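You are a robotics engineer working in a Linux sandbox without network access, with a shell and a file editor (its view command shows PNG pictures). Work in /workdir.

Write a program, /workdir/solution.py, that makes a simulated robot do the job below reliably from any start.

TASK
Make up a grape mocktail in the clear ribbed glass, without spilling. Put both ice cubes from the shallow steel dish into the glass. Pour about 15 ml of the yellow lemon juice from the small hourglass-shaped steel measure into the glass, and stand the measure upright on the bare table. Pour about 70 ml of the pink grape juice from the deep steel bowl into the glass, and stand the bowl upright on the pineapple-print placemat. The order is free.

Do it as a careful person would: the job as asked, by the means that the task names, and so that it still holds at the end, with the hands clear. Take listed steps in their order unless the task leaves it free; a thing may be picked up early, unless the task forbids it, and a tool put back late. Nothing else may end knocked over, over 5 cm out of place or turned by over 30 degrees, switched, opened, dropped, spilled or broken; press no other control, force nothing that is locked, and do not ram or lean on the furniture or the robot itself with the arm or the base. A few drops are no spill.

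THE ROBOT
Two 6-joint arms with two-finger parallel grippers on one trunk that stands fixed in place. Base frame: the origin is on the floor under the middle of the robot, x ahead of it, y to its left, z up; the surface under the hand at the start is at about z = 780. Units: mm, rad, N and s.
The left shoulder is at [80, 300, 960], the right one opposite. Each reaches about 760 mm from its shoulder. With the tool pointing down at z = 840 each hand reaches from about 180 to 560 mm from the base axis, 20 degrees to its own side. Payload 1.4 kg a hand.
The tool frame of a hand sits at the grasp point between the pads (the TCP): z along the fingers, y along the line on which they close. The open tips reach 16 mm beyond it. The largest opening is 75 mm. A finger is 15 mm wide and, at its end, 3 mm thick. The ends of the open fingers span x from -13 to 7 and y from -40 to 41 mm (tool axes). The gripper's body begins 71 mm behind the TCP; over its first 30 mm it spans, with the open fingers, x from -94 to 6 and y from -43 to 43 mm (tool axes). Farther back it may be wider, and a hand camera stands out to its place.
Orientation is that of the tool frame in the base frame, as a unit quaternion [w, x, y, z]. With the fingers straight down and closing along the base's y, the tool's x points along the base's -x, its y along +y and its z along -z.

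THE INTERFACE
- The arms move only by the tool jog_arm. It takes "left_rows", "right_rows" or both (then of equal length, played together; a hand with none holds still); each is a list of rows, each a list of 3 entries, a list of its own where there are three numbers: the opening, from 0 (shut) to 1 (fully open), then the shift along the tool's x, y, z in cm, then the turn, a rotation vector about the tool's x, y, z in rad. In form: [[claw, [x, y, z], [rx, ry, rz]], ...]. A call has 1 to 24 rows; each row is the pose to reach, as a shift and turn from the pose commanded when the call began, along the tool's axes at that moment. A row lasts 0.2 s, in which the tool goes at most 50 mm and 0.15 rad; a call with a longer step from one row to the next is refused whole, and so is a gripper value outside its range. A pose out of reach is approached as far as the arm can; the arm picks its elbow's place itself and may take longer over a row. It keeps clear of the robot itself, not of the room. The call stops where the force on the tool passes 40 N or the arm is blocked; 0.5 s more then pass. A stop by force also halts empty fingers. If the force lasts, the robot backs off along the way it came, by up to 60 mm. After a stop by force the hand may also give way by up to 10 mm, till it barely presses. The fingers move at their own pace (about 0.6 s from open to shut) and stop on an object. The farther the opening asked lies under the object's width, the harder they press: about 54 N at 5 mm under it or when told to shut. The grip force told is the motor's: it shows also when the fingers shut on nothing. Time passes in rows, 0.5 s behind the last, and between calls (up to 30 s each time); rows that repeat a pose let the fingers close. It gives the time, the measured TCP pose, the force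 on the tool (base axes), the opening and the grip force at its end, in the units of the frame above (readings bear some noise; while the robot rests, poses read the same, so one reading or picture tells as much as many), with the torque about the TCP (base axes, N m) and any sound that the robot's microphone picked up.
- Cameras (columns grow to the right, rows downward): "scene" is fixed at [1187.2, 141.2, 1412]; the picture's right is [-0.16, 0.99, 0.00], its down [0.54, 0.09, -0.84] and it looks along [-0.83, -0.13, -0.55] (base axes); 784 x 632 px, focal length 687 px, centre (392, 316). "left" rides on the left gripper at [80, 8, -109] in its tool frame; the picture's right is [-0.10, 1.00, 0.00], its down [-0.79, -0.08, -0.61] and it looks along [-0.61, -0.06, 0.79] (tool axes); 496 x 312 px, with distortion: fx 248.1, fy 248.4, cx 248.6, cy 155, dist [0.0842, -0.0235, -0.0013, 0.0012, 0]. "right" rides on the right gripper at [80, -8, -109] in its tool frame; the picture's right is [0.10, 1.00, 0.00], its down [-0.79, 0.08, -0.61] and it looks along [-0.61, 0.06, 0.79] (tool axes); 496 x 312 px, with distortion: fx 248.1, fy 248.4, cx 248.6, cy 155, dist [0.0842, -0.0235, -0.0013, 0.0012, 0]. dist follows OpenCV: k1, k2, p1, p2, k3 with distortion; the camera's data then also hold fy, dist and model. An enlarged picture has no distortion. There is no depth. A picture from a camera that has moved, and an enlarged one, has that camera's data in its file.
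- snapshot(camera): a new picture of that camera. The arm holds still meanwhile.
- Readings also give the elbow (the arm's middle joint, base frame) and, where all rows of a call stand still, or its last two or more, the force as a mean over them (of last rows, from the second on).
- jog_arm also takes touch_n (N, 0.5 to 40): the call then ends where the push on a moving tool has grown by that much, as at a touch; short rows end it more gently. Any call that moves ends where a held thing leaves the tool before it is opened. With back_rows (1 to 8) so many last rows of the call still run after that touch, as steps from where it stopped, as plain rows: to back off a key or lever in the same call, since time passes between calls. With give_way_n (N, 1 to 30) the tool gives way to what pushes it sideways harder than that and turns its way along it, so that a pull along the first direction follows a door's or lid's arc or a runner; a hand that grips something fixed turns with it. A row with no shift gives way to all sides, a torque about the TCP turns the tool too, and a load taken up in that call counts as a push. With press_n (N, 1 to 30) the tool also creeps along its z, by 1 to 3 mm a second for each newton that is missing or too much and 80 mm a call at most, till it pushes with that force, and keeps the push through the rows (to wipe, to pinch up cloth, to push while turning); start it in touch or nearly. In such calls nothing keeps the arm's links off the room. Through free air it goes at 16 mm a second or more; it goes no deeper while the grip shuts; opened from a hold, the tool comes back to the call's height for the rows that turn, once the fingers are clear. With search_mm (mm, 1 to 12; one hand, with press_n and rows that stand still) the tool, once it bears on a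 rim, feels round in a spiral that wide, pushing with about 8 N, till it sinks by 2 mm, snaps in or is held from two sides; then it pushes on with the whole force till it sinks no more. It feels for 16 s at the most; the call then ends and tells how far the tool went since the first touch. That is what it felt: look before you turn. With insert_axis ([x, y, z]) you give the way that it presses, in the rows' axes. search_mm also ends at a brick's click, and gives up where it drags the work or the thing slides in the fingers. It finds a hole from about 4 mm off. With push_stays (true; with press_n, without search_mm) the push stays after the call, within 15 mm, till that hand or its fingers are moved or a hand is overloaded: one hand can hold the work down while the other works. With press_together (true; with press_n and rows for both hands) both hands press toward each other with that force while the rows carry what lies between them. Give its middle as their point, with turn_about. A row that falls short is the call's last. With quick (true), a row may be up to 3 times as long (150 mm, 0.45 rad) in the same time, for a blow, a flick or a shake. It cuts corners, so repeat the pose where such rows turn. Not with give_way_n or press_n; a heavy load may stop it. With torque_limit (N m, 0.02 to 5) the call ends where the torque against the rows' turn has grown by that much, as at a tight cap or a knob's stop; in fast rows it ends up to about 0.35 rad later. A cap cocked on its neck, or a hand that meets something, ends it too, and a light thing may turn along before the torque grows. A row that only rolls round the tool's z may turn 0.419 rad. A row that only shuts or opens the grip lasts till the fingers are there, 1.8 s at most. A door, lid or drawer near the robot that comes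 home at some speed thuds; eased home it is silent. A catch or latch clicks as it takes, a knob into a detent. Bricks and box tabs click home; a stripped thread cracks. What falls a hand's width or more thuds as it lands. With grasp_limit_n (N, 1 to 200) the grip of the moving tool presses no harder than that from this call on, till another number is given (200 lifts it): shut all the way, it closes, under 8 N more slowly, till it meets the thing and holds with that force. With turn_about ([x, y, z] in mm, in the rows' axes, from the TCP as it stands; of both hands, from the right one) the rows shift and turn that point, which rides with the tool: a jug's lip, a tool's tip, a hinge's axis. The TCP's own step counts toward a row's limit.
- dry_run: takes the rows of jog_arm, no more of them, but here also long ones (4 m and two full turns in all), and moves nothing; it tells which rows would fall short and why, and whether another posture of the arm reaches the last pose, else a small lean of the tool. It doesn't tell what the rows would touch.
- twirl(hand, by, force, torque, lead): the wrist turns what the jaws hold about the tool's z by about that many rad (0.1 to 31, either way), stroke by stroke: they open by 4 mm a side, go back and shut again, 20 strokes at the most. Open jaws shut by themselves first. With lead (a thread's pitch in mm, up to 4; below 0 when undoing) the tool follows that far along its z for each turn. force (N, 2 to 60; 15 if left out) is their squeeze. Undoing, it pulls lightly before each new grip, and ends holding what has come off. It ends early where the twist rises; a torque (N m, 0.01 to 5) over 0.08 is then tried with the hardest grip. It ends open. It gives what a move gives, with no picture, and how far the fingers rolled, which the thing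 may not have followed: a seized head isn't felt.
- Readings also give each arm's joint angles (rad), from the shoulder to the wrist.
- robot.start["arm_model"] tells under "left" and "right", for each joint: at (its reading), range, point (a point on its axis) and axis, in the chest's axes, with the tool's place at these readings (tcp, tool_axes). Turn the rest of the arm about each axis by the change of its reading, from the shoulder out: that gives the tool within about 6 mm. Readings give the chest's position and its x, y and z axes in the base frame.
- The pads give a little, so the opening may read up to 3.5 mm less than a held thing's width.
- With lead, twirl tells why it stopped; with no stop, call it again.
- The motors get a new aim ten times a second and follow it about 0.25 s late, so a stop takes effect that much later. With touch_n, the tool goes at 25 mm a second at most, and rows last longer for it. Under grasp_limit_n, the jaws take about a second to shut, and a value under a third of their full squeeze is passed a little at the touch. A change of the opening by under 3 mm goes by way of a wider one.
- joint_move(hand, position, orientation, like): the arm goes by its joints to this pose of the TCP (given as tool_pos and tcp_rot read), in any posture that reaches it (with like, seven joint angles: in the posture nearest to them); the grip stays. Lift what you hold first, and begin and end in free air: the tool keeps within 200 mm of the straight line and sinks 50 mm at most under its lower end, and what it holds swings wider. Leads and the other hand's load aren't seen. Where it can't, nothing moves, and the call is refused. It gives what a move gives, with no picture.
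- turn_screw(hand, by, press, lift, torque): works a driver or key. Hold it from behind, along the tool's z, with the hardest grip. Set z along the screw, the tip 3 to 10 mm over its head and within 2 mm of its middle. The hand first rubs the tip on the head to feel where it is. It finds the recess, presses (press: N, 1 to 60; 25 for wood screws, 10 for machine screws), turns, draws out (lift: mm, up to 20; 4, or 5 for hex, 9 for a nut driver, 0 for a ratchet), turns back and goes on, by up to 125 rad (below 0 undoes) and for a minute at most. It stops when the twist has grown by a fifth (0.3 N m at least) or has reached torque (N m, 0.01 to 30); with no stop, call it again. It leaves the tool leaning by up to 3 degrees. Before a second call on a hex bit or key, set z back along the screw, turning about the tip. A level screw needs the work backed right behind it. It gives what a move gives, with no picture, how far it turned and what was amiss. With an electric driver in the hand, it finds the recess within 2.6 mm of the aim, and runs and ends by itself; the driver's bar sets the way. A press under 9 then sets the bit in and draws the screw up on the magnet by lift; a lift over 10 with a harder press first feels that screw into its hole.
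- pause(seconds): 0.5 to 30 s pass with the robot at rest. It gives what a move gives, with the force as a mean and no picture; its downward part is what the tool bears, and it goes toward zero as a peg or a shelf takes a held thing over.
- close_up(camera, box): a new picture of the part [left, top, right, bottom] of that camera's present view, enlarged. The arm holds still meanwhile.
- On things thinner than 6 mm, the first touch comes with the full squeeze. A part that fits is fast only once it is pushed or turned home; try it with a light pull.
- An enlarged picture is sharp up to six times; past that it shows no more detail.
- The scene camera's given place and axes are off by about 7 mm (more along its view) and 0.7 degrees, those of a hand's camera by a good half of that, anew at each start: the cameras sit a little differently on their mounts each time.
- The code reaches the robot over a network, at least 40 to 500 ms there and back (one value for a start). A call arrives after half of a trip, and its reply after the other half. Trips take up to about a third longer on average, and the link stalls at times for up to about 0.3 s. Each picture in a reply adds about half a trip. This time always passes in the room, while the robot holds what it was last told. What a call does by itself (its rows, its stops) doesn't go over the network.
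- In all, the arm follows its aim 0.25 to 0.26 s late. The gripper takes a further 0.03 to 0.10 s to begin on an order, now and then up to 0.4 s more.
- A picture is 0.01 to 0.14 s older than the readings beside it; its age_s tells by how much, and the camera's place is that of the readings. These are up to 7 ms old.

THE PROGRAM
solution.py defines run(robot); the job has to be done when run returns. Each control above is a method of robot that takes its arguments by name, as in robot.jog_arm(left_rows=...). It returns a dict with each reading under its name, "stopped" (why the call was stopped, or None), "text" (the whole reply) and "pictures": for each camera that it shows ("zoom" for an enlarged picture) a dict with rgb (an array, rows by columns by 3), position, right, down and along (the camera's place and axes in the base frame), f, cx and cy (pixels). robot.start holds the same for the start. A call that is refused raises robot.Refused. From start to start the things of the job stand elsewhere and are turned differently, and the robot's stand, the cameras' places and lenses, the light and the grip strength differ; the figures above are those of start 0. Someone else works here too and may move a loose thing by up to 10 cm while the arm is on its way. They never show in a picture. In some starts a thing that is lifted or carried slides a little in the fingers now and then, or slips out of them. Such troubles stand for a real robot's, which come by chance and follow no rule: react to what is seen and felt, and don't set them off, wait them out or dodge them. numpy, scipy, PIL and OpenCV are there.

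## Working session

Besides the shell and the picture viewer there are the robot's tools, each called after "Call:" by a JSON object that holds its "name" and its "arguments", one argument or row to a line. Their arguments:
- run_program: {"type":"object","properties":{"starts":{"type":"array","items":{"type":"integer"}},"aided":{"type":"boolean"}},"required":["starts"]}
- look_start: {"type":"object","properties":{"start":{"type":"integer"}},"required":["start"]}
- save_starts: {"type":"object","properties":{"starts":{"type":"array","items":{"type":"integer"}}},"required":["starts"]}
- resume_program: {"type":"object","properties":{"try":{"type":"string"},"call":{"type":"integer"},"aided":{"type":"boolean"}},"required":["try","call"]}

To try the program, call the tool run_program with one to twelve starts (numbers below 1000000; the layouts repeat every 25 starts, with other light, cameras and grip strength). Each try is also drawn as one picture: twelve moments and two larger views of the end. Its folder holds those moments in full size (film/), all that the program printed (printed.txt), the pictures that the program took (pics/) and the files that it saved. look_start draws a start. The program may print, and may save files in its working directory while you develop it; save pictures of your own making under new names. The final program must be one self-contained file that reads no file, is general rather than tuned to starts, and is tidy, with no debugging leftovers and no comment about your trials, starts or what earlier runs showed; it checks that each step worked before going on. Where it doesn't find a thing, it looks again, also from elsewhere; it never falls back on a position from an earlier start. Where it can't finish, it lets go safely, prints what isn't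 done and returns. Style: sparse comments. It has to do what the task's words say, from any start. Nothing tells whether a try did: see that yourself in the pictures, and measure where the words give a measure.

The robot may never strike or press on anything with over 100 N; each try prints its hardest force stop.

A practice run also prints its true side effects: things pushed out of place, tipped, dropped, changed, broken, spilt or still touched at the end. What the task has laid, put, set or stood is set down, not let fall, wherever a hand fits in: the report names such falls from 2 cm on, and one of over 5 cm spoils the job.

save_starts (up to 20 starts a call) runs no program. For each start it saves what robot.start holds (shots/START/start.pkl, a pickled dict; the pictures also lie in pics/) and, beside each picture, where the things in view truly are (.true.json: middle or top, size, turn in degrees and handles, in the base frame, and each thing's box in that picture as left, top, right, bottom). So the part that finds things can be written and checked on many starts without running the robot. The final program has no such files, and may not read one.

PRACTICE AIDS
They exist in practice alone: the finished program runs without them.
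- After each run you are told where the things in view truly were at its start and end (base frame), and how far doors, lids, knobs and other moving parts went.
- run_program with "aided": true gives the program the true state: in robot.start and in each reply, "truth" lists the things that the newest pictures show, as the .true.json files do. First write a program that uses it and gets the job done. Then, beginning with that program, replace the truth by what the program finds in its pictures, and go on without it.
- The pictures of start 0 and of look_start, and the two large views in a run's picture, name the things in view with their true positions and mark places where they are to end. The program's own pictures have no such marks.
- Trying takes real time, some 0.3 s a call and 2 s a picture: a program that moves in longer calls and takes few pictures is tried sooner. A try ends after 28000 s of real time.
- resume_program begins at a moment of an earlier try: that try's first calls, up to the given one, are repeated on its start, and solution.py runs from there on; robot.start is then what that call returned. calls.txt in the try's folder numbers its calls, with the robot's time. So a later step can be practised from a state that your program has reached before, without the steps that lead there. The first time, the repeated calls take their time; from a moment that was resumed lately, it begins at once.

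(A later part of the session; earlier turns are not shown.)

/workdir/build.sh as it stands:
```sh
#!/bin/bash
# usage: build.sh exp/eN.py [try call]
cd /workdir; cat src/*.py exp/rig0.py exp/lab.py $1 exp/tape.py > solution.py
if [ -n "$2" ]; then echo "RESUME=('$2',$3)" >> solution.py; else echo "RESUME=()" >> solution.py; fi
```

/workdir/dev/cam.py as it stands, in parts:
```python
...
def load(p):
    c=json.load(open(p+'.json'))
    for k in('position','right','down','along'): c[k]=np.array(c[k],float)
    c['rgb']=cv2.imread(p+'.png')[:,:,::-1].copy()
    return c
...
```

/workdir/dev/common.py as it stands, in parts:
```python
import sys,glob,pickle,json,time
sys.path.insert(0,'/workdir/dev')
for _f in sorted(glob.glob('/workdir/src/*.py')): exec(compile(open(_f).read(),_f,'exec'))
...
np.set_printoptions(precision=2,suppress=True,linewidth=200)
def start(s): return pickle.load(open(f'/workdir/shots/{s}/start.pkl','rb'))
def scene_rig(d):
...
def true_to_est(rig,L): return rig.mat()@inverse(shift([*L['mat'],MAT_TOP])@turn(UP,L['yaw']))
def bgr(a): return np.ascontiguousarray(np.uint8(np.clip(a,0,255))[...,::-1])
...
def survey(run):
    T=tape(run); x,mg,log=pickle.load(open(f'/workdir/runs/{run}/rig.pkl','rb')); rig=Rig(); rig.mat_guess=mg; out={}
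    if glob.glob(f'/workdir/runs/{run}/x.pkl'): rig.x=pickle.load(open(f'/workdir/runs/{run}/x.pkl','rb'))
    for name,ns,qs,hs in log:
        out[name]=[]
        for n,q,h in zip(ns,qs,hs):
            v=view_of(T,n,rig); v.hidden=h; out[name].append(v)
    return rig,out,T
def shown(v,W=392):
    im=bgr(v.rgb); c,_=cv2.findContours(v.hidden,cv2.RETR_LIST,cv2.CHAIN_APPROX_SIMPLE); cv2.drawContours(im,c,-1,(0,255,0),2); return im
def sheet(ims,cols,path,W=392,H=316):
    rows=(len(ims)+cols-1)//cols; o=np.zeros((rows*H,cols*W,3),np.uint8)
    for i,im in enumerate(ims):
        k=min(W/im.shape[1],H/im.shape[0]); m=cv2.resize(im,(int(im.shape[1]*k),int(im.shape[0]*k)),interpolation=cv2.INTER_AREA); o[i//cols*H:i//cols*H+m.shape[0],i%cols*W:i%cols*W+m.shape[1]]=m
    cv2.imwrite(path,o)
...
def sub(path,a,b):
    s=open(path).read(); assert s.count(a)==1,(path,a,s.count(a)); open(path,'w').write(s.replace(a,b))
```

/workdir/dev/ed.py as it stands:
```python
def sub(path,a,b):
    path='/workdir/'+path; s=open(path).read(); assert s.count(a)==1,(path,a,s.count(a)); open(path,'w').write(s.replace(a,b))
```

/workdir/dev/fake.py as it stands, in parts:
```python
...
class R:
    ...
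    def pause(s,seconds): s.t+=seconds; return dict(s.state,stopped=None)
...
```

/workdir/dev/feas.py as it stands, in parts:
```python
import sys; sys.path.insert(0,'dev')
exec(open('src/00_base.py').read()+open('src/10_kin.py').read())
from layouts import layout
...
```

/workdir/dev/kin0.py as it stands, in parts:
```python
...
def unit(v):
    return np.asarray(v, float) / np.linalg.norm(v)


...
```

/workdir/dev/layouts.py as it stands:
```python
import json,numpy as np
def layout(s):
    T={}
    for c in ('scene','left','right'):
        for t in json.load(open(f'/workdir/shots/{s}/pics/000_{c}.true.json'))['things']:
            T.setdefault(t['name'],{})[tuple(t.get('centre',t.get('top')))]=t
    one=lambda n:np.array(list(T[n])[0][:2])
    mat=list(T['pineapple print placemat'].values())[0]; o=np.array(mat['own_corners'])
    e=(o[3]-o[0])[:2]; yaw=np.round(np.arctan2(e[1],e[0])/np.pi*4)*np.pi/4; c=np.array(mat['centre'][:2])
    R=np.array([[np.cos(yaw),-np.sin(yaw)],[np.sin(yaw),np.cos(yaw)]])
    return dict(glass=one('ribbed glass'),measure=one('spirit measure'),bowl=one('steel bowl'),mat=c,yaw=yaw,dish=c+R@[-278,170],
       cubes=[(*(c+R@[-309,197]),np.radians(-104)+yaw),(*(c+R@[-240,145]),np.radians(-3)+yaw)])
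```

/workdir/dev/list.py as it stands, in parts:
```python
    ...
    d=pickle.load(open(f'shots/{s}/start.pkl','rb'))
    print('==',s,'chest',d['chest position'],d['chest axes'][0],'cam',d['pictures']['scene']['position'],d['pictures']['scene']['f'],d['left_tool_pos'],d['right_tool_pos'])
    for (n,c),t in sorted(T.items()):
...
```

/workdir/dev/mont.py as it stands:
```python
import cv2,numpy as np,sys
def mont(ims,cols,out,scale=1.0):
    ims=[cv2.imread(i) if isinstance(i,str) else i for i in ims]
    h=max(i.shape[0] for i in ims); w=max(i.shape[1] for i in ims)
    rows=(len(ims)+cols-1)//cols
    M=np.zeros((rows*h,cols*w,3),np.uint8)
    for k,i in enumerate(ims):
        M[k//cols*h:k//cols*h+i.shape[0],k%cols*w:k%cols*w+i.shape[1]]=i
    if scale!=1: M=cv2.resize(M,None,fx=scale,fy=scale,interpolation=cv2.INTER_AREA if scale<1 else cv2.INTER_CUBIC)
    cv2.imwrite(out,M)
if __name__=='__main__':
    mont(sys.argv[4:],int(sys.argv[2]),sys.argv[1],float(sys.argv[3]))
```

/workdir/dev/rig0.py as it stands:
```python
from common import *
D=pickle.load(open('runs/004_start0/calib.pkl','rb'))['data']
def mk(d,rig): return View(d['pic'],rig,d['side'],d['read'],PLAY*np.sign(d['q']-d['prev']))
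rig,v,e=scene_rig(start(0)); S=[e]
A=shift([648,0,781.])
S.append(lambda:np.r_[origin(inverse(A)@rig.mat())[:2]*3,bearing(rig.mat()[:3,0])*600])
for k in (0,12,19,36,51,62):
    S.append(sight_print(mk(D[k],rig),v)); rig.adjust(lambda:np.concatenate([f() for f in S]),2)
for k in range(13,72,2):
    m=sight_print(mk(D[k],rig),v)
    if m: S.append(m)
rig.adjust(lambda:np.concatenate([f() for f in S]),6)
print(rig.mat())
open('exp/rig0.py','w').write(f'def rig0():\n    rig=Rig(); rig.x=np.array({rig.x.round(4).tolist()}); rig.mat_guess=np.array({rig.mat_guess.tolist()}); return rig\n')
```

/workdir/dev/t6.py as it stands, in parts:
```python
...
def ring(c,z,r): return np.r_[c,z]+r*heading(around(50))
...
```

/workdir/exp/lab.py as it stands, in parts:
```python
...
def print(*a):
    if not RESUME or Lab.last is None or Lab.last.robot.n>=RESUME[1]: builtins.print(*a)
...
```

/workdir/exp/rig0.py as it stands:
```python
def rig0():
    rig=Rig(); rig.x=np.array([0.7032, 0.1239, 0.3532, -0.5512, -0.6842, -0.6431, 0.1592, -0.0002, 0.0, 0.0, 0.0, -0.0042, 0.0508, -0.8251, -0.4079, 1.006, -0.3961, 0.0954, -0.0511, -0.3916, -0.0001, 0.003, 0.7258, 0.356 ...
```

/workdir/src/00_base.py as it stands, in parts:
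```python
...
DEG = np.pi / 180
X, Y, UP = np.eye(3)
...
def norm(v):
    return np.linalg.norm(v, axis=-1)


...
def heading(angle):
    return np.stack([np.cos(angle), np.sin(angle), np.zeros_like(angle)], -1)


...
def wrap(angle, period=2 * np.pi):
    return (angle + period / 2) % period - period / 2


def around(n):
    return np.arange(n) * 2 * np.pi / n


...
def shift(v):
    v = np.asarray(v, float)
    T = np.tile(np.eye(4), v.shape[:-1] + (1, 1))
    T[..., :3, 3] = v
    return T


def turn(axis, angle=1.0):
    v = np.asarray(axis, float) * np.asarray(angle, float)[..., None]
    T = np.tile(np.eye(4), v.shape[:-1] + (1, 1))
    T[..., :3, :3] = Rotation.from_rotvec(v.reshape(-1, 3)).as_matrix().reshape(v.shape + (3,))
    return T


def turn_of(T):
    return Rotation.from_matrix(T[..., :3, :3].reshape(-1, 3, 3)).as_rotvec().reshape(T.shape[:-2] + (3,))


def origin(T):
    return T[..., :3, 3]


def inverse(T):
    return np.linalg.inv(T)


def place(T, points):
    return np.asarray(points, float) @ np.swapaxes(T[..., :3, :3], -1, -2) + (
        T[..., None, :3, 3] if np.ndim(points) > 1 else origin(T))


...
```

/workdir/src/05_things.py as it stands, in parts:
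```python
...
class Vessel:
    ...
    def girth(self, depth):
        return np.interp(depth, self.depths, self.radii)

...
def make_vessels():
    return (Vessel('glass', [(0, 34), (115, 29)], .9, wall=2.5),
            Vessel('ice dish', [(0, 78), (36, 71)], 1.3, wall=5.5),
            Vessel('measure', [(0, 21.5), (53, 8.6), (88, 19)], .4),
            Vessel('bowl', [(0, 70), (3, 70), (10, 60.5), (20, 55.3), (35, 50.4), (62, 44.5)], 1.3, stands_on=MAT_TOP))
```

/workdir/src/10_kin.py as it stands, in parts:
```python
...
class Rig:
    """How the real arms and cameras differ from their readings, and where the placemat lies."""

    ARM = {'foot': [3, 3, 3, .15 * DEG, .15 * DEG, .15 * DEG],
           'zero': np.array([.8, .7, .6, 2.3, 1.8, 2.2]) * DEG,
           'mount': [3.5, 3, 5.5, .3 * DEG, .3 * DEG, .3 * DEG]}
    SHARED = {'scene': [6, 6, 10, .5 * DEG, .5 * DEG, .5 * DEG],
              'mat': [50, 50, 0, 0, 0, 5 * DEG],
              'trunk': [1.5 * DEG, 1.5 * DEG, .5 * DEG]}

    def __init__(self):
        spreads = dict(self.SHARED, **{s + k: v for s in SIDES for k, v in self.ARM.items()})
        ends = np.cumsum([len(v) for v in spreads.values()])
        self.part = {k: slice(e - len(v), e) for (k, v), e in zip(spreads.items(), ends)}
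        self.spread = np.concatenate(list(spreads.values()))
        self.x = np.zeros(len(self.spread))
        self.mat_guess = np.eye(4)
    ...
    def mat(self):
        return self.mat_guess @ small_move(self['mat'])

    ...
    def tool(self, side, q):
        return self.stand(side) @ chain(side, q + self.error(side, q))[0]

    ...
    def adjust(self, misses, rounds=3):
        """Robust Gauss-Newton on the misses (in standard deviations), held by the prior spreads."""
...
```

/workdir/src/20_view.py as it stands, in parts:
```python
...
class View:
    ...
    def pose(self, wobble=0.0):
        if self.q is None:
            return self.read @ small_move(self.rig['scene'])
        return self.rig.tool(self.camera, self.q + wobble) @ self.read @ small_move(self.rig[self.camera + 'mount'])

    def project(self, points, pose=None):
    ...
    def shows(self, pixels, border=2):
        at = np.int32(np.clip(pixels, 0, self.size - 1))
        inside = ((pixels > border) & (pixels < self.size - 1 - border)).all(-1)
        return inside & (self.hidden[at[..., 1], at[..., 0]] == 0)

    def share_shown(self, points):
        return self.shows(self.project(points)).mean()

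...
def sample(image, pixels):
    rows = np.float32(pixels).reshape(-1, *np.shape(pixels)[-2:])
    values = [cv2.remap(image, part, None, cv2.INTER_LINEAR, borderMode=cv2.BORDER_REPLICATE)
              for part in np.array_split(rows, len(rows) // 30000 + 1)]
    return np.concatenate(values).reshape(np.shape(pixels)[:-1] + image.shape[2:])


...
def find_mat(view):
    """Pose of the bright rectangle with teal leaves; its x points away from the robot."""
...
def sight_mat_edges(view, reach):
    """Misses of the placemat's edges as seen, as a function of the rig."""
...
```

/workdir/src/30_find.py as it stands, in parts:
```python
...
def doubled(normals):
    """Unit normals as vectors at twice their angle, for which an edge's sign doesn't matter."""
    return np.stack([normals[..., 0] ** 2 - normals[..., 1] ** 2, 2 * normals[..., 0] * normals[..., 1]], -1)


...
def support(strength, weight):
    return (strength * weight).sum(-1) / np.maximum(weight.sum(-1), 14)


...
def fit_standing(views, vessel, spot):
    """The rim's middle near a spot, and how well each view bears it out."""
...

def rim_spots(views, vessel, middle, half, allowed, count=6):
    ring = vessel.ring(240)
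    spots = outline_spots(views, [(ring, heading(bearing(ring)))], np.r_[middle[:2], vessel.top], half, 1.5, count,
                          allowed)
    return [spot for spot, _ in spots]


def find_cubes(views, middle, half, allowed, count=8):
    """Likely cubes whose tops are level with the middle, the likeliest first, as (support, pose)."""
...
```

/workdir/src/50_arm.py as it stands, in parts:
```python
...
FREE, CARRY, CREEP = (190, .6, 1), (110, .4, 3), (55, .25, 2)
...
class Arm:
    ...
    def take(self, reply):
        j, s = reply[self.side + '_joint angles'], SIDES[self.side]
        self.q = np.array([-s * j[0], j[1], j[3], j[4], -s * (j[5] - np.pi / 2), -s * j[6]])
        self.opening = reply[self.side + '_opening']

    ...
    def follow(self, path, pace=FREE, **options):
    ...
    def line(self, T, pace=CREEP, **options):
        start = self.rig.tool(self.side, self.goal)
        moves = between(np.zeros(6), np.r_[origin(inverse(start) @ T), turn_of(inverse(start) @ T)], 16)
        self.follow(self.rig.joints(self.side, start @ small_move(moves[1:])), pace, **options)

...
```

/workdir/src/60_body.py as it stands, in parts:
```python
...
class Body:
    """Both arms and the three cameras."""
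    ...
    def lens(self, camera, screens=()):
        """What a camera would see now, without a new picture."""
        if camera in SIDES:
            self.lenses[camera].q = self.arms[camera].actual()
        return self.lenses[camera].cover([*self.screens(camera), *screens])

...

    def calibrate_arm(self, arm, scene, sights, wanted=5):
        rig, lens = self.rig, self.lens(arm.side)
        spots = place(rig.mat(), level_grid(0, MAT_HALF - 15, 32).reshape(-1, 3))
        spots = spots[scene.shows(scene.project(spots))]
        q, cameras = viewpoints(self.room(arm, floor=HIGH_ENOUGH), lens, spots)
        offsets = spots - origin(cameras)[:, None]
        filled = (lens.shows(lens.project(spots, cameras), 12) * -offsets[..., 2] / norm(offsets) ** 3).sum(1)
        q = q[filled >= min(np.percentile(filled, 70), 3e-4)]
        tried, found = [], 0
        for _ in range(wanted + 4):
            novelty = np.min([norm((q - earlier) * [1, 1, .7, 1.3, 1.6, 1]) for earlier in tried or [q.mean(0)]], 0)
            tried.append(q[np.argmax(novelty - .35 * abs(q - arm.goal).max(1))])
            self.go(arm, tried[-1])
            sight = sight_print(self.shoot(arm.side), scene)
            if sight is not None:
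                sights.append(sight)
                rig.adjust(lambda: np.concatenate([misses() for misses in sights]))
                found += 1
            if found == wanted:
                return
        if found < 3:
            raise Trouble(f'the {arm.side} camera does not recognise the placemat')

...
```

```bash
cd /workdir && python3 - <<'E'
import sys; sys.path.insert(0,'/workdir/dev')
from ed import sub
sub('src/10_kin.py',"[3, 3, 3, .15 * DEG, .15 * DEG, .15 * DEG]","[4.5, 3.5, 3.5, .12 * DEG, .4 * DEG, .1 * DEG]")
sub('src/10_kin.py',"[1.5 * DEG, 1.5 * DEG, .5 * DEG]","[.5 * DEG, 1.5 * DEG, .6 * DEG]")
sub('src/60_body.py',"wanted=5","wanted=7")
sub('src/60_body.py',"lens, spots)\n","lens, spots, 32 * DEG, 10000)\n")
sub('src/60_body.py',"""        q = q[filled >= min(np.percentile(filled, 70), 3e-4)]
        tried, found = [], 0
        for _ in range(wanted + 4):
            novelty = np.min([norm((q - earlier) * [1, 1, .7, 1.3, 1.6, 1]) for earlier in tried or [q.mean(0)]], 0)
            tried.append(q[np.argmax(novelty - .35 * abs(q - arm.goal).max(1))])
""","""        tried, found = [], 0
        for _ in range(wanted + 5):
            rich = filled >= min(np.percentile(filled, 35 if found else 70), 2e-4 if found else 3e-4)
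            novelty = np.min([norm((q - earlier) * [1, 1, .7, 1.3, 1.6, .7]) for earlier in tried or [q.mean(0)]], 0)
            tried.append(q[np.argmax(9 * rich + novelty - .3 * abs(q - arm.goal).max(1))])
""")
import pickle
print({str(pickle.load(open(f'shots/{s}/start.pkl','rb'))['chest axes']) for s in range(40)})
E
cat > dev/t22.py <<'E'
from common import *
class R:
    def __init__(s,d): s.start=d
def first(s):
    d=start(s); V=make_vessels(); b=Body(R(d),V); v=b.lens('scene'); rig=b.rig; rig.mat_guess=find_mat(v)
    for reach in (20,8,5): rig.adjust(sight_mat_edges(v,reach))
    L=layout(s); M=true_to_est(rig,L)
    return b,v,{w.name:place(M,np.r_[L[w.name.split()[-1]],w.top]) for w in V}
if __name__=='__main__':
  for s in range(int(sys.argv[1]),40,2):
    b,v,true=first(s); rig=b.rig; line=f'{s:2}'
    def allowed(g):
        p=place(inverse(rig.mat()),g); return (p[...,0]>-440)&(p[...,0]<250)&(abs(p[...,1])<500)
    for w in b.vessels:
        spots=rim_spots([v],w,place(rig.mat(),[-100,0,0]),600,allowed)
        fits=[fit_standing([v],w,p) for p in spots]; d=[norm(at-true[w.name]) for at,_ in fits]; k=int(np.argmin(d))
        line+=f' | vis {v.share_shown(true[w.name]+w.ring()):.1f} '+(f'#{k} {d[k]:.0f}mm {fits[k][1][0]:.2f}' if d[k]<8 else '--- -- ----')+f' /{max(f[1][0] for f,e in zip(fits,d) if e>=8):.2f}'
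    print(line)
E
export OMP_NUM_THREADS=1; time (python3 dev/t22.py 0 > /tmp/a & python3 dev/t22.py 1 > /tmp/b; wait); sort -n /tmp/a /tmp/b
```

```text
{'[[1.0, 0.0, 0.0], [0.0, 1.0, 0.0], [0.0, 0.0, 1.0]]'}
 0 | vis 1.0 --- -- ---- /0.56 | vis 1.0 #0 1mm 0.84 /0.45 | vis 1.0 #0 1mm 0.83 /0.39 | vis 1.0 #0 1mm 0.68 /0.53
 1 | vis 1.0 #2 0mm 0.57 /0.81 | vis 1.0 #0 1mm 0.84 /0.87 | vis 0.9 #0 1mm 0.79 /0.53 | vis 1.0 #0 1mm 0.64 /0.73
 2 | vis 1.0 #0 2mm 0.66 /0.65 | vis 0.9 #0 1mm 0.86 /0.80 | vis 0.0 --- -- ---- /0.55 | vis 1.0 #0 2mm 0.61 /0.67
 3 | vis 1.0 #3 2mm 0.51 /0.70 | vis 1.0 #0 1mm 0.89 /0.75 | vis 1.0 #0 1mm 0.76 /0.53 | vis 1.0 #0 2mm 0.62 /0.66
 4 | vis 1.0 #2 3mm 0.54 /0.61 | vis 1.0 #1 2mm 0.78 /0.79 | vis 1.0 #0 4mm 1.05 /0.45 | vis 1.0 #0 3mm 0.75 /0.75
 5 | vis 1.0 #0 1mm 0.58 /0.51 | vis 1.0 #0 0mm 0.86 /0.81 | vis 1.0 #0 1mm 0.70 /0.37 | vis 1.0 #0 2mm 0.88 /0.80
 6 | vis 1.0 --- -- ---- /0.77 | vis 0.5 #1 1mm 0.95 /0.69 | vis 1.0 #0 0mm 0.72 /0.46 | vis 1.0 #1 2mm 0.85 /0.72
 7 | vis 1.0 #1 1mm 0.46 /0.61 | vis 1.0 #1 1mm 0.79 /0.76 | vis 0.9 #0 1mm 0.90 /0.41 | vis 1.0 #1 1mm 0.73 /0.69
 8 | vis 1.0 #3 2mm 0.43 /0.73 | vis 1.0 #0 0mm 0.84 /0.67 | vis 0.5 #1 2mm 0.79 /0.67 | vis 1.0 #1 1mm 0.75 /0.73
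 9 | vis 1.0 --- -- ---- /0.64 | vis 1.0 #0 1mm 0.82 /0.73 | vis 1.0 #0 1mm 0.73 /0.43 | vis 1.0 #0 3mm 0.72 /0.76
10 | vis 1.0 #1 0mm 0.71 /0.71 | vis 0.7 #0 1mm 0.79 /0.38 | vis 1.0 #0 3mm 0.68 /0.54 | vis 1.0 #0 1mm 0.73 /0.47
11 | vis 1.0 --- -- ---- /0.71 | vis 1.0 #0 0mm 0.90 /0.74 | vis 0.9 #0 1mm 0.93 /0.47 | vis 1.0 #0 1mm 0.69 /0.76
12 | vis 1.0 #1 1mm 0.57 /0.67 | vis 1.0 #1 1mm 0.86 /0.81 | vis 0.6 #0 1mm 0.99 /0.46 | vis 1.0 #0 1mm 0.85 /0.68
13 | vis 1.0 #1 3mm 0.52 /0.75 | vis 1.0 #0 0mm 0.83 /0.92 | vis 1.0 #0 1mm 0.69 /0.48 | vis 1.0 #0 1mm 0.64 /0.79
14 | vis 1.0 #0 0mm 0.64 /0.73 | vis 1.0 #0 0mm 0.88 /0.36 | vis 1.0 #0 1mm 0.91 /0.47 | vis 1.0 #0 2mm 0.77 /0.59
15 | vis 1.0 #2 1mm 0.65 /0.66 | vis 1.0 #0 1mm 0.66 /0.85 | vis 1.0 #0 0mm 0.91 /0.52 | vis 1.0 #0 1mm 0.61 /0.68
16 | vis 1.0 #2 2mm 0.55 /0.71 | vis 0.7 #0 1mm 0.92 /0.87 | vis 1.0 #0 1mm 1.06 /0.51 | vis 1.0 #0 1mm 0.71 /0.69
17 | vis 1.0 #0 1mm 0.71 /0.67 | vis 1.0 #0 1mm 0.81 /0.33 | vis 1.0 #0 2mm 0.71 /0.54 | vis 1.0 #0 1mm 0.77 /0.38
18 | vis 1.0 #4 1mm 0.41 /0.59 | vis 1.0 #1 1mm 0.84 /0.76 | vis 1.0 #0 0mm 0.57 /0.52 | vis 1.0 #1 1mm 0.81 /0.73
19 | vis 1.0 --- -- ---- /0.67 | vis 1.0 #0 0mm 0.85 /0.79 | vis 1.0 #0 1mm 0.94 /0.68 | vis 1.0 #0 1mm 0.70 /0.62
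20 | vis 1.0 #2 1mm 0.54 /0.64 | vis 1.0 #1 0mm 0.84 /0.68 | vis 0.6 #0 2mm 1.11 /0.51 | vis 1.0 #0 1mm 0.73 /0.73
21 | vis 1.0 #0 2mm 0.62 /0.65 | vis 1.0 #0 0mm 0.86 /0.70 | vis 0.7 #0 1mm 0.92 /0.60 | vis 1.0 #1 1mm 0.63 /0.67
22 | vis 1.0 #0 0mm 0.71 /0.61 | vis 0.6 #0 1mm 0.91 /0.30 | vis 1.0 #1 2mm 0.58 /0.59 | vis 1.0 #0 0mm 0.70 /0.57
23 | vis 1.0 #3 3mm 0.42 /0.51 | vis 1.0 #0 2mm 0.76 /0.32 | vis 1.0 #0 0mm 0.76 /0.63 | vis 1.0 #0 3mm 0.69 /0.44
24 | vis 1.0 #0 1mm 0.78 /0.64 | vis 0.8 #0 1mm 0.78 /0.36 | vis 1.0 #0 1mm 0.61 /0.54 | vis 0.8 #0 1mm 0.72 /0.40
25 | vis 1.0 #0 1mm 0.82 /0.77 | vis 0.7 #0 1mm 0.84 /0.92 | vis 1.0 #0 1mm 0.72 /0.59 | vis 1.0 #0 1mm 0.76 /0.72
26 | vis 1.0 #0 1mm 0.66 /0.69 | vis 1.0 #0 0mm 0.90 /0.76 | vis 1.0 #0 1mm 1.00 /0.62 | vis 1.0 #0 0mm 0.74 /0.67
27 | vis 0.0 --- -- ---- /0.51 | vis 0.9 #1 2mm 0.64 /0.76 | vis 0.6 #0 1mm 1.07 /0.43 | vis 1.0 #0 2mm 0.77 /0.67
28 | vis 1.0 #5 0mm 0.43 /0.80 | vis 1.0 #0 1mm 0.85 /0.66 | vis 1.0 #0 2mm 0.65 /0.52 | vis 1.0 #0 1mm 0.64 /0.64
29 | vis 1.0 #1 1mm 0.56 /0.70 | vis 1.0 #1 0mm 0.66 /0.72 | vis 1.0 #0 1mm 0.95 /0.89 | vis 1.0 #0 1mm 0.85 /0.71
30 | vis 1.0 --- -- ---- /0.80 | vis 0.7 #1 2mm 0.85 /0.69 | vis 1.0 #0 1mm 0.83 /0.45 | vis 1.0 #0 1mm 0.75 /0.73
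31 | vis 1.0 #1 1mm 0.54 /0.62 | vis 0.7 #1 1mm 0.89 /0.62 | vis 1.0 #0 0mm 1.03 /0.48 | vis 1.0 #0 2mm 0.85 /0.57
32 | vis 1.0 --- -- ---- /0.52 | vis 1.0 #1 1mm 0.83 /0.74 | vis 1.0 #0 0mm 0.95 /0.45 | vis 1.0 #1 1mm 0.91 /0.73
33 | vis 1.0 --- -- ---- /0.67 | vis 1.0 #0 0mm 0.82 /0.74 | vis 0.3 --- -- ---- /0.52 | vis 1.0 #0 1mm 0.76 /0.74
34 | vis 1.0 #0 3mm 0.82 /0.48 | vis 0.8 #0 2mm 0.75 /0.31 | vis 1.0 #0 1mm 0.87 /0.50 | vis 1.0 #0 3mm 0.64 /0.40
35 | vis 1.0 #2 1mm 0.50 /0.75 | vis 1.0 #1 1mm 0.78 /0.64 | vis 1.0 #0 0mm 0.92 /0.64 | vis 1.0 #1 2mm 0.62 /0.70
36 | vis 1.0 #4 0mm 0.47 /0.76 | vis 1.0 #0 0mm 0.94 /0.77 | vis 0.6 #0 2mm 1.01 /0.53 | vis 1.0 #0 0mm 0.68 /0.73
37 | vis 1.0 --- -- ---- /0.82 | vis 1.0 #1 1mm 0.85 /0.73 | vis 1.0 #0 0mm 0.94 /0.58 | vis 1.0 #1 1mm 0.79 /0.70
38 | vis 1.0 #1 1mm 0.47 /0.63 | vis 1.0 #0 1mm 0.82 /0.81 | vis 1.0 #0 1mm 1.01 /0.46 | vis 1.0 #0 1mm 0.88 /0.76
39 | vis 0.9 #2 1mm 0.60 /0.68 | vis 1.0 #0 1mm 0.83 /0.61 | vis 1.0 #0 1mm 0.96 /0.59 | vis 1.0 #1 1mm 0.80 /0.62
real	0m33.748s
user	1m5.177s
sys	0m1.211s
```

```bash
cd /workdir && cat dev/vol.py; python3 dev/vol.py | head -30; cat > dev/t23.py <<'E'
from common import *
ims=[]
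for run in ('015_start3','015_start6','015_start8','015_start15','015_start22','015_start41'):
    rig,out,T=survey(run); L=layout(int(run.split('start')[1])%25); V={v.name:v for v in make_vessels()}; line=run
    for name,views in out.items():
        v=V[name]; at,s=fit_standing(views[:1],v,place(true_to_est(rig,L),np.r_[L[name.split()[-1]],v.top]))
        line+=f' {name} {np.array([fit_standing([w],v,at)[1][0] for w in views])}'
        if name=='measure':
            for w in views:
                u=w.project(at+v.ring()); c=u.mean(0); h=np.ptp(u,axis=0).max()*.65; ims.append(cv2.resize(cv2.getRectSubPix(bgr(w.rgb),(int(2*h),)*2,tuple(c)),(200,200)))
    print(line)
sheet(ims,6,'view/a.png',200,200)
E
python3 dev/t23.py
```

```text
import numpy as np
def curve(prof,tilts,heads):
    d,r=np.array(prof,float).T; s=.5
    x,y,z=np.meshgrid(np.arange(-r[0],r[0],s)+s/2,np.arange(0,r[0],s)+s/2,np.arange(0,d[-1],s)+s/2)
    m=np.hypot(x,y)<np.interp(z,d,r); x,z=x[m],z[m]
    print('cap',len(x)*2*s**3/1e3,[(k,round((z>k).sum()*2*s**3/1e3,1)) for k in (5,7,9,11,20,25,30,43,45,47) if k<d[-1]])
    for t in tilts:
        c,sn=np.cos(np.radians(t)),np.sin(np.radians(t)); H=-z*c-x*sn; crest=(-d*c-r*sn).max()
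        print(t,[round((H<crest+h).sum()*2*s**3/1e3,1) for h in heads])
curve([(0,68),(5,64),(10,59.5),(20,54.3),(30,50.8),(40,48.3),(50,46.3),(58,44),(61,39)],range(40,82,4),(0,1,2,3))
curve([(0,21),(52,8)],range(16,80,6),(0,1,2,3,4))
cap 531.8395 [(5, np.float64(463.4)), (7, np.float64(438.4)), (9, np.float64(414.8)), (11, np.float64(392.4)), (20, np.float64(301.7)), (25, np.float64(256.9)), (30, np.float64(214.9)), (43, np.float64(116.1)), (45, np.float64(101.9)), (47, np.float64(87.9))]
40 [np.float64(77.4), np.float64(84.2), np.float64(91.4), np.float64(98.7)]
44 [np.float64(54.6), np.float64(60.3), np.float64(66.4), np.float64(72.7)]
48 [np.float64(36.5), np.float64(41.2), np.float64(46.3), np.float64(51.7)]
52 [np.float64(24.5), np.float64(28.4), np.float64(32.7), np.float64(37.4)]
56 [np.float64(16.1), np.float64(19.5), np.float64(23.3), np.float64(27.4)]
60 [np.float64(9.6), np.float64(12.4), np.float64(15.6), np.float64(19.2)]
64 [np.float64(5.3), np.float64(7.7), np.float64(10.5), np.float64(13.6)]
68 [np.float64(3.2), np.float64(5.3), np.float64(7.8), np.float64(10.6)]
72 [np.float64(5.7), np.float64(8.2), np.float64(11.0), np.float64(14.0)]
76 [np.float64(12.2), np.float64(15.3), np.float64(18.7), np.float64(22.2)]
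80 [np.float64(20.2), np.float64(23.6), np.float64(27.3), np.float64(31.1)]
cap 36.653 [(5, np.float64(30.1)), (7, np.float64(27.7)), (9, np.float64(25.5)), (11, np.float64(23.3)), (20, np.float64(15.0)), (25, np.float64(11.3)), (30, np.float64(8.2)), (43, np.float64(2.4)), (45, np.float64(1.7)), (47, np.float64(1.2))]
16 [np.float64(29.2), np.float64(30.4), np.float64(31.6), np.float64(32.6), np.float64(33.6)]
22 [np.float64(26.5), np.float64(27.7), np.float64(28.9), np.float64(30.1), np.float64(31.1)]
28 [np.float64(23.8), np.float64(25.1), np.float64(26.3), np.float64(27.4), np.float64(28.6)]
34 [np.float64(21.1), np.float64(22.4), np.float64(23.6), np.float64(24.8), np.float64(25.9)]
40 [np.float64(18.3), np.float64(19.6), np.float64(20.8), np.float64(22.0), np.float64(23.2)]
46 [np.float64(15.4), np.float64(16.6), np.float64(17.9), np.float64(19.1), np.float64(20.4)]
52 [np.float64(12.2), np.float64(13.4), np.float64(14.7), np.float64(16.0), np.float64(17.3)]
58 [np.float64(8.7), np.float64(10.0), np.float64(11.3), np.float64(12.6), np.float64(13.9)]
64 [np.float64(5.0), np.float64(6.2), np.float64(7.5), np.float64(8.8), np.float64(10.2)]
70 [np.float64(1.8), np.float64(2.8), np.float64(3.8), np.float64(5.0), np.float64(6.3)]
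76 [np.float64(0.0), np.float64(0.4), np.float64(1.1), np.float64(2.0), np.float64(3.0)]
015_start3 glass [0.79 0.7  0.69] measure [0.84 0.99 1.05] bowl [0.82 0.63 0.57]
015_start6 ice dish [0.8  0.86 0.67 0.57] glass [0.71 0.74 0.84] measure [0.61 0.62 0.89] bowl [0.87 0.67 0.54]
015_start8 ice dish [0.84 0.82 0.85 0.53] glass [0.74 0.95 0.56] measure [0.8  0.81 0.91] bowl [0.87 0.74 0.77]
015_start15 ice dish [0.84 0.78 0.81 0.61] glass [0.84 0.66 0.84] measure [0.83 0.7  0.76] bowl [0.94 0.69 0.71]
015_start22 ice dish [0.82 0.88 0.62 0.55] glass [0.76 0.85 0.73] measure [0.83 0.97 0.87] bowl [0.89 0.7  0.77]
015_start41 ice dish [0.78 0.74 0.77 0.78] glass [0.68 0.8  0.87] measure [0.7  0.68 0.74] bowl [0.78 0.78 0.81]
```

View /workdir/view/a.png

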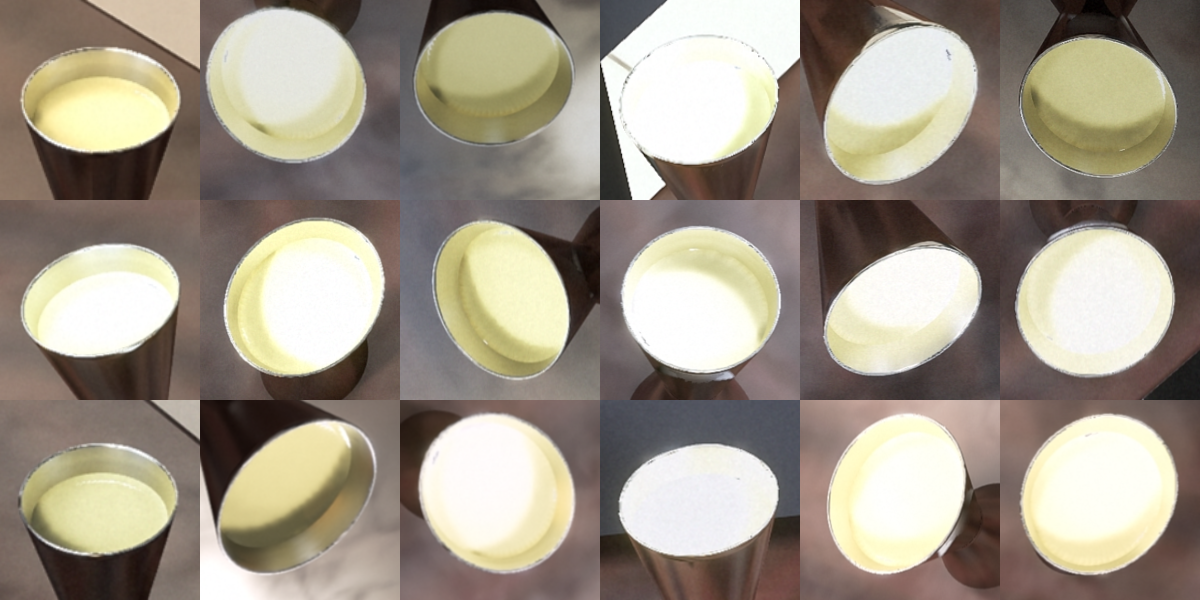

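```bash
cd /workdir && python3 - <<'E'
import sys; sys.path.insert(0,'/workdir/dev')
from ed import sub
sub('src/30_find.py',"def rim_spots(",'''def shore_support(view, vessel, at, depths):
    """How well the view shows the edge of a liquid at each depth under a vessel's rim."""
    eye = origin(view.pose())
    points = at + heading(around(90)) * (vessel.girth(depths) - .8)[:, None, None] - depths[:, None, None] * UP
    pixels = view.project(points)
    along = unit(np.roll(pixels, -1, -2) - np.roll(pixels, 1, -2) + 1e-9)
    in_mouth = points + (eye - points) * (depths[:, None] / (eye - points)[..., 2])[..., None]
    edges = view.edges(.3 * view.focal[0] / norm(eye - at))
    return support(-(sample(edges, pixels) * doubled(along)).sum(-1),
                   view.shows(pixels) & (norm(in_mouth - at) < .86 * vessel.radius))


def rim_spots(''')
E
cat > dev/t24.py <<'E'
from common import *
ims=[]
for run in ('015_start3','015_start6','015_start8','015_start15','015_start22','015_start41'):
    rig,out,T=survey(run); L=layout(int(run.split('start')[1])%25); V={v.name:v for v in make_vessels()}; line=run; M=true_to_est(rig,L)
    for name,views in out.items():
        v=V[name]; at,s=fit_standing(views[:1],v,place(M,np.r_[L[name.split()[-1]],v.top]))
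        if name in('measure','bowl'):
            d=np.arange(4,52,.25) if name=='measure' else np.arange(25,60,.25); S=[shore_support(w,v,fit_standing([w],v,at)[0],d) for w in views]
            line+=f' {name} '+' '.join(f'{d[s.argmax()]}({s.max():.2f})' for s in S)
        if name=='ice dish':
            C=[M@shift([x,y,803])@turn(UP,a) for x,y,a in L['cubes']]
            for vs in [[w] for w in views]+[views[:2],views[1:3]]:
                t=time.time(); f=find_cubes(vs,np.r_[at[:2],803],85,lambda g:norm((g-at)[...,:2])<62); o=''
                for sup,P in f[:4]:
                    c=min(C,key=lambda c:norm(origin(c)-origin(P))); e=norm(origin(c)-origin(P)); o+=f' {sup:.2f}'+(f'[{e:.1f}mm {wrap(turn_of(inverse(c)@P)[2],np.pi/2)/DEG:.0f}]' if e<15 else '')
                print('   ',len(vs),vs[0].camera,o,f'{time.time()-t:.1f}s')
                if len(vs)==1:
                    im=shown(vs[0]); ims.append(im)
                    for k,(sup,P) in enumerate(f[:3]): cv2.polylines(im,[np.int32(vs[0].project(place(P,17*heading(around(4)+np.pi/4))))],True,(0,0,255) if k<2 else (255,0,0),1)
    print(line)
sheet(ims,4,'view/a.png',372,250)
E
python3 dev/t24.py
```

```text
015_start3 measure 8.5(0.92) 8.75(0.78) 8.75(0.72) bowl 44.0(0.85) 46.25(0.70) 43.75(0.69)
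    1 scene  0.61[0.8mm 2] 0.52[0.6mm 1] 0.32 0.2s
    1 left  0.84[2.2mm 1] 0.79[2.6mm 0] 0.31 0.30 0.3s
    1 left  1.02[0.5mm 0] 0.91[0.9mm 1] 0.36 0.29 0.3s
    1 left  1.06[2.4mm 0] 0.79[2.8mm 3] 0.29 0.28 0.3s
    2 scene  0.62[2.1mm 1] 0.47[2.5mm 0] 0.25 0.20 0.4s
    2 left  0.67[1.7mm -2] 0.64[1.1mm 1] 0.25 0.19 0.5s
015_start6 measure 8.0(0.25) 8.75(0.59) 7.75(0.65) bowl 44.25(0.86) 44.25(0.87) 42.5(0.61)
    1 scene  0.84[1.8mm 1] 0.60[1.3mm -2] 0.51 0.25 0.3s
    1 left  0.76[2.0mm -0] 0.64[1.6mm -2] 0.22 0.17 0.3s
    1 left  0.79[1.6mm -1] 0.58[1.7mm 0] 0.32 0.29 0.3s
    1 left  1.11[2.1mm 0] 0.94[2.0mm -0] 0.33 0.32 0.3s
    2 scene  0.69[1.5mm 0] 0.61[2.0mm -0] 0.31 0.23 0.5s
    2 left  0.73[2.0mm 0] 0.59[1.6mm -0] 0.22 0.19 0.5s
015_start8 measure 8.5(1.10) 8.75(0.59) 8.0(0.71) bowl 44.25(0.80) 44.0(0.81) 50.0(0.66)
    1 scene  0.77[0.2mm -2] 0.73[1.3mm 1] 0.29 0.17 0.2s
    1 left  0.82[1.9mm 1] 0.78[1.9mm 1] 0.30 0.27 0.3s
    1 left  0.84[1.6mm 0] 0.74[0.7mm 0] 0.32 0.25 0.3s
    1 left  1.09[1.2mm 0] 0.95[1.3mm 1] 0.31 0.30 0.3s
    2 scene  0.61[0.1mm -2] 0.60[0.9mm 1] 0.21 0.19 0.5s
    2 left  0.68[1.4mm 1] 0.57[1.1mm 1] 0.22 0.19 0.4s
015_start15 measure 7.75(0.63) 8.75(0.42) 8.5(0.42) bowl 44.25(0.95) 42.75(0.57) 43.5(0.55)
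    1 scene  0.72[0.4mm 2] 0.66[0.2mm 1] 0.33 0.27 0.2s
    1 left  0.85[0.6mm 1] 0.81[0.5mm -0] 0.36 0.34 0.3s
    1 left  0.98[1.9mm 2] 0.92[2.1mm 2] 0.33 0.32 0.3s
    1 left  1.08[0.4mm -0] 0.96[0.8mm -1] 0.29 0.19 0.3s
    2 scene  0.77[0.5mm 1] 0.73[0.5mm -0] 0.31 0.23 0.5s
    2 left  0.75[0.9mm 2] 0.75[1.3mm -2] 0.23 0.21 0.5s
015_start22 measure 8.25(1.01) 8.25(0.94) 7.5(0.93) bowl 47.0(0.68) 44.75(0.63) 44.0(0.69)
    1 scene  0.46[4.9mm -2] 0.37[4.8mm 1] 0.30 0.28 0.2s
    1 right  0.83[5.7mm 1] 0.76[6.7mm -0] 0.35 0.23 0.3s
    1 right  0.98[5.8mm -0] 0.80[5.5mm -2] 0.32 0.30 0.3s
    1 right  1.19[6.8mm -0] 0.99[5.9mm 2] 0.39 0.35 0.3s
    2 scene  0.64[5.5mm 1] 0.43[6.5mm 2] 0.17 0.17 0.4s
    2 right  0.83[6.2mm 1] 0.79[5.4mm 0] 0.29 0.26 0.4s
015_start41 measure 8.25(0.10) 7.25(0.46) 8.75(0.82) bowl 46.5(0.80) 44.0(0.82) 44.5(0.75)
```

View /workdir/view/a.png

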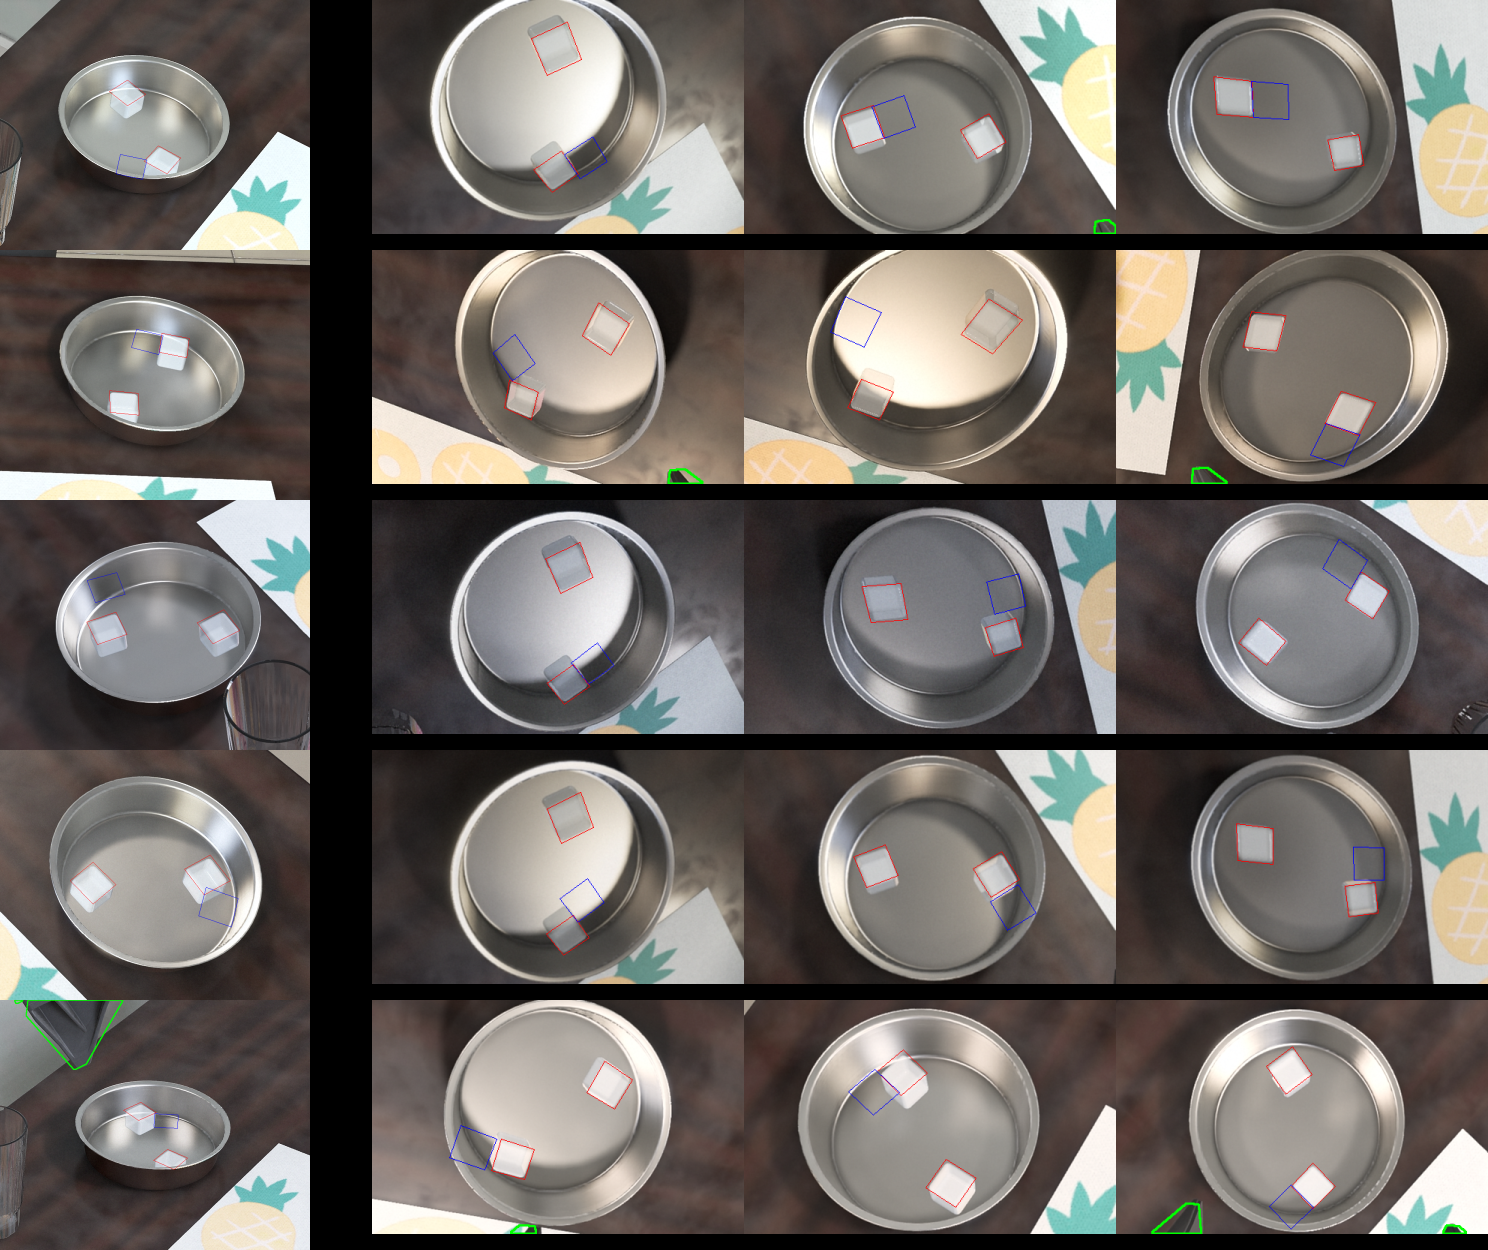

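```bash
cd /workdir && cat > exp/e9.py <<'E'
def run(robot):
    np.set_printoptions(precision=4,suppress=True)
    b=Body(robot,make_vessels()); a=b.arms['right']
    def probe(tag):
        q0=a.goal.copy(); e=[]
        for s in (-1,1,-1):
            a.follow([q0+[0,-.1,-.1,0,0,0]+s*.04*np.ones(6)],CREEP); e.append(a.q-a.goal)
        print(tag,(e[1]+e[2])/2); a.follow([q0+[0,-.1,-.1,0,0,0]],CREEP)
    T0=a.tool(); probe('before')
    for k in range(2):
        a.line(T0)
        try: a.line(shift(-135*UP)@T0,touch_n=2)
        except Halted as e: print(e)
        r=robot.pause(seconds=.5); print(r['right_tool_pos'],[k for k in r if 'right' not in k and 'left' not in k])
        print(robot.dry_run(right_rows=[[1,[0,0,0],[0,0,0]]])['text'][:400])
        if k==1: a.line(shift(30*UP)@a.tool()); r=robot.pause(seconds=.5)
        try:
            r2=robot.joint_move(hand='right',position=list(r['right_tool_pos']),orientation=list(r['right_tcp_rot']),like=list(r['right_joint angles']))
            print(r2['text'][:150],r['right_tool_pos'],r2['right_tool_pos'],r2['clock']-r['clock'])
            a.take(r); a.aim=a.goal=a.q; a.take(r2); print('moved',a.q-a.aim)
        except robot.Refused as e: print('refused',e)
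        probe('after')
    print(robot.dry_run(right_rows=[[1,[-60,0,0],[0,0,0]]])['text'][:600])
E
sed -i 's# exp/rig0.py exp/lab.py##' build.sh; ./build.sh exp/e9.py
```

```text
(no output)
```

Call:
{"name": "run_program", "arguments": {
  "starts": [0],
  "aided": true
}}

```text
start 0: the program ran to its end; ended at 41 s after 25 calls; force stops 0; side effects: none; picture: runs/016_start0/film.png
truly, at the start (base frame, mm): ice cube middle [339.0, 197.0, 792.0], turned -104.0 degrees; ribbed glass middle [426.0, -60.0, 838.0], turned -100.0 degrees; ice cube middle [408.0, 145.0, 792.0], turned -3.0 degrees; spirit measure middle [368.0, -212.0, 824.0], turned -96.0 degrees; dark wooden table top [670.0, 0.0, 780.0], turned -90.0 degrees; steel bowl middle [728.0, -50.0, 812.0], turned 82.0 degrees; pineapple print placemat middle [648.0, 0.0, 781.0], its own corners [[468.0, 260.0, 781.0], [468.0, -260.0, 781.0], [828.0, -260.0, 781.0], [828.0, 260.0, 781.0]], 100% lying open; ice dish middle [370.0, 170.0, 798.0], turned -90.0 degrees; black grape middle [524.0, 340.0, 791.0], turned -83.0 degrees; black grape middle [515.0, 364.0, 790.0], turned -174.0 degrees; black grape middle [510.0, 391.0, 791.0], turned 67.0 degrees; black grape middle [556.0, 336.0, 791.0], turned 39.0 degrees; black grape middle [557.0, 369.0, 791.0], turned 119.0 degrees; grape dish middle [560.0, 375.0, 798.0], turned -90.0 degrees; black grape middle [586.0, 353.0, 790.0], turned -62.0 degrees; black grape middle [594.0, 331.0, 791.0], turned -145.0 degrees
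truly, at the end (base frame, mm): ice cube middle [339.0, 197.0, 792.0], turned -104.0 degrees; ribbed glass middle [426.0, -60.0, 838.0], turned -100.0 degrees; ice cube middle [408.0, 145.0, 792.0], turned -3.0 degrees; spirit measure middle [368.0, -212.0, 824.0], turned -96.0 degrees; dark wooden table top [670.0, 0.0, 780.0], turned -90.0 degrees; steel bowl middle [728.0, -50.0, 812.0], turned 82.0 degrees; pineapple print placemat middle [648.0, 0.0, 781.0], its own corners [[468.0, 260.0, 781.0], [468.0, -260.0, 781.0], [828.0, -260.0, 781.0], [828.0, 260.0, 781.0]], 100% lying open; ice dish middle [370.0, 170.0, 798.0], turned -90.0 degrees; black grape middle [524.0, 340.0, 791.0], turned -83.0 degrees; black grape middle [515.0, 364.0, 790.0], turned -174.0 degrees; black grape middle [510.0, 391.0, 791.0], turned 67.0 degrees; black grape middle [556.0, 336.0, 791.0], turned 39.0 degrees; black grape middle [557.0, 369.0, 791.0], turned 119.0 degrees; grape dish middle [560.0, 375.0, 798.0], turned -90.0 degrees; black grape middle [586.0, 353.0, 790.0], turned -62.0 degrees; black grape middle [594.0, 331.0, 791.0], turned -145.0 degrees
before [ 0.0005  0.      0.0025  0.003  -0.002  -0.002 ]
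the right arm was stopped: stopped in row 2 (right hand): the force on the tool changed by as much as was asked; the commanded pose now lies on the row's line, as far along as the tool got
[394.1, -297.1, 882.2] ['stopped', 'text', 'clock', 'chest position', 'chest axes', 'truth', 'pictures']
every row is in reach
clock: 14.6
left_tool_pos: [397.4, 300.3, 885.6]
left_tcp_rot: [0.001, 0.005, 1.0, 0.003]
left_wrist_force: [0.1, 0.9, 0.0]
left_torque: [0.01, -0.01, [394.1, -297.1, 882.2] [394.3, -297.2, 882.2] 0.7999999999999989
moved [0. 0. 0. 0. 0. 0.]
after [-0.001 -0.002  0.003  0.     0.    -0.002]
the right arm was stopped: stopped in row 2 (right hand): the force on the tool changed by as much as was asked; the commanded pose now lies on the row's line, as far along as the tool got
[393.4, -297.9, 882.0] ['stopped', 'text', 'clock', 'chest position', 'chest axes', 'truth', 'pictures']
every row is in reach
clock: 31.8
left_tool_pos: [397.4, 300.3, 885.6]
left_tcp_rot: [0.001, 0.005, 1.0, 0.003]
left_wrist_force: [-0.5, 0.0, 0.0]
left_torque: [0.02, 0.01, [394.0, -299.4, 912.2] [394.1, -298.8, 911.9] 0.6999999999999993
moved [ 0.002  0.002  0.002 -0.001  0.     0.   ]
after [ 0.      0.0005  0.006   0.0015 -0.0025 -0.003 ]
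right hand would fall short: row 1 (row 1: joint 4 at its end (1 is at the shoulder); short by 507.0 mm and 0.0 rad; no clear posture reaches the last pose from here)
```

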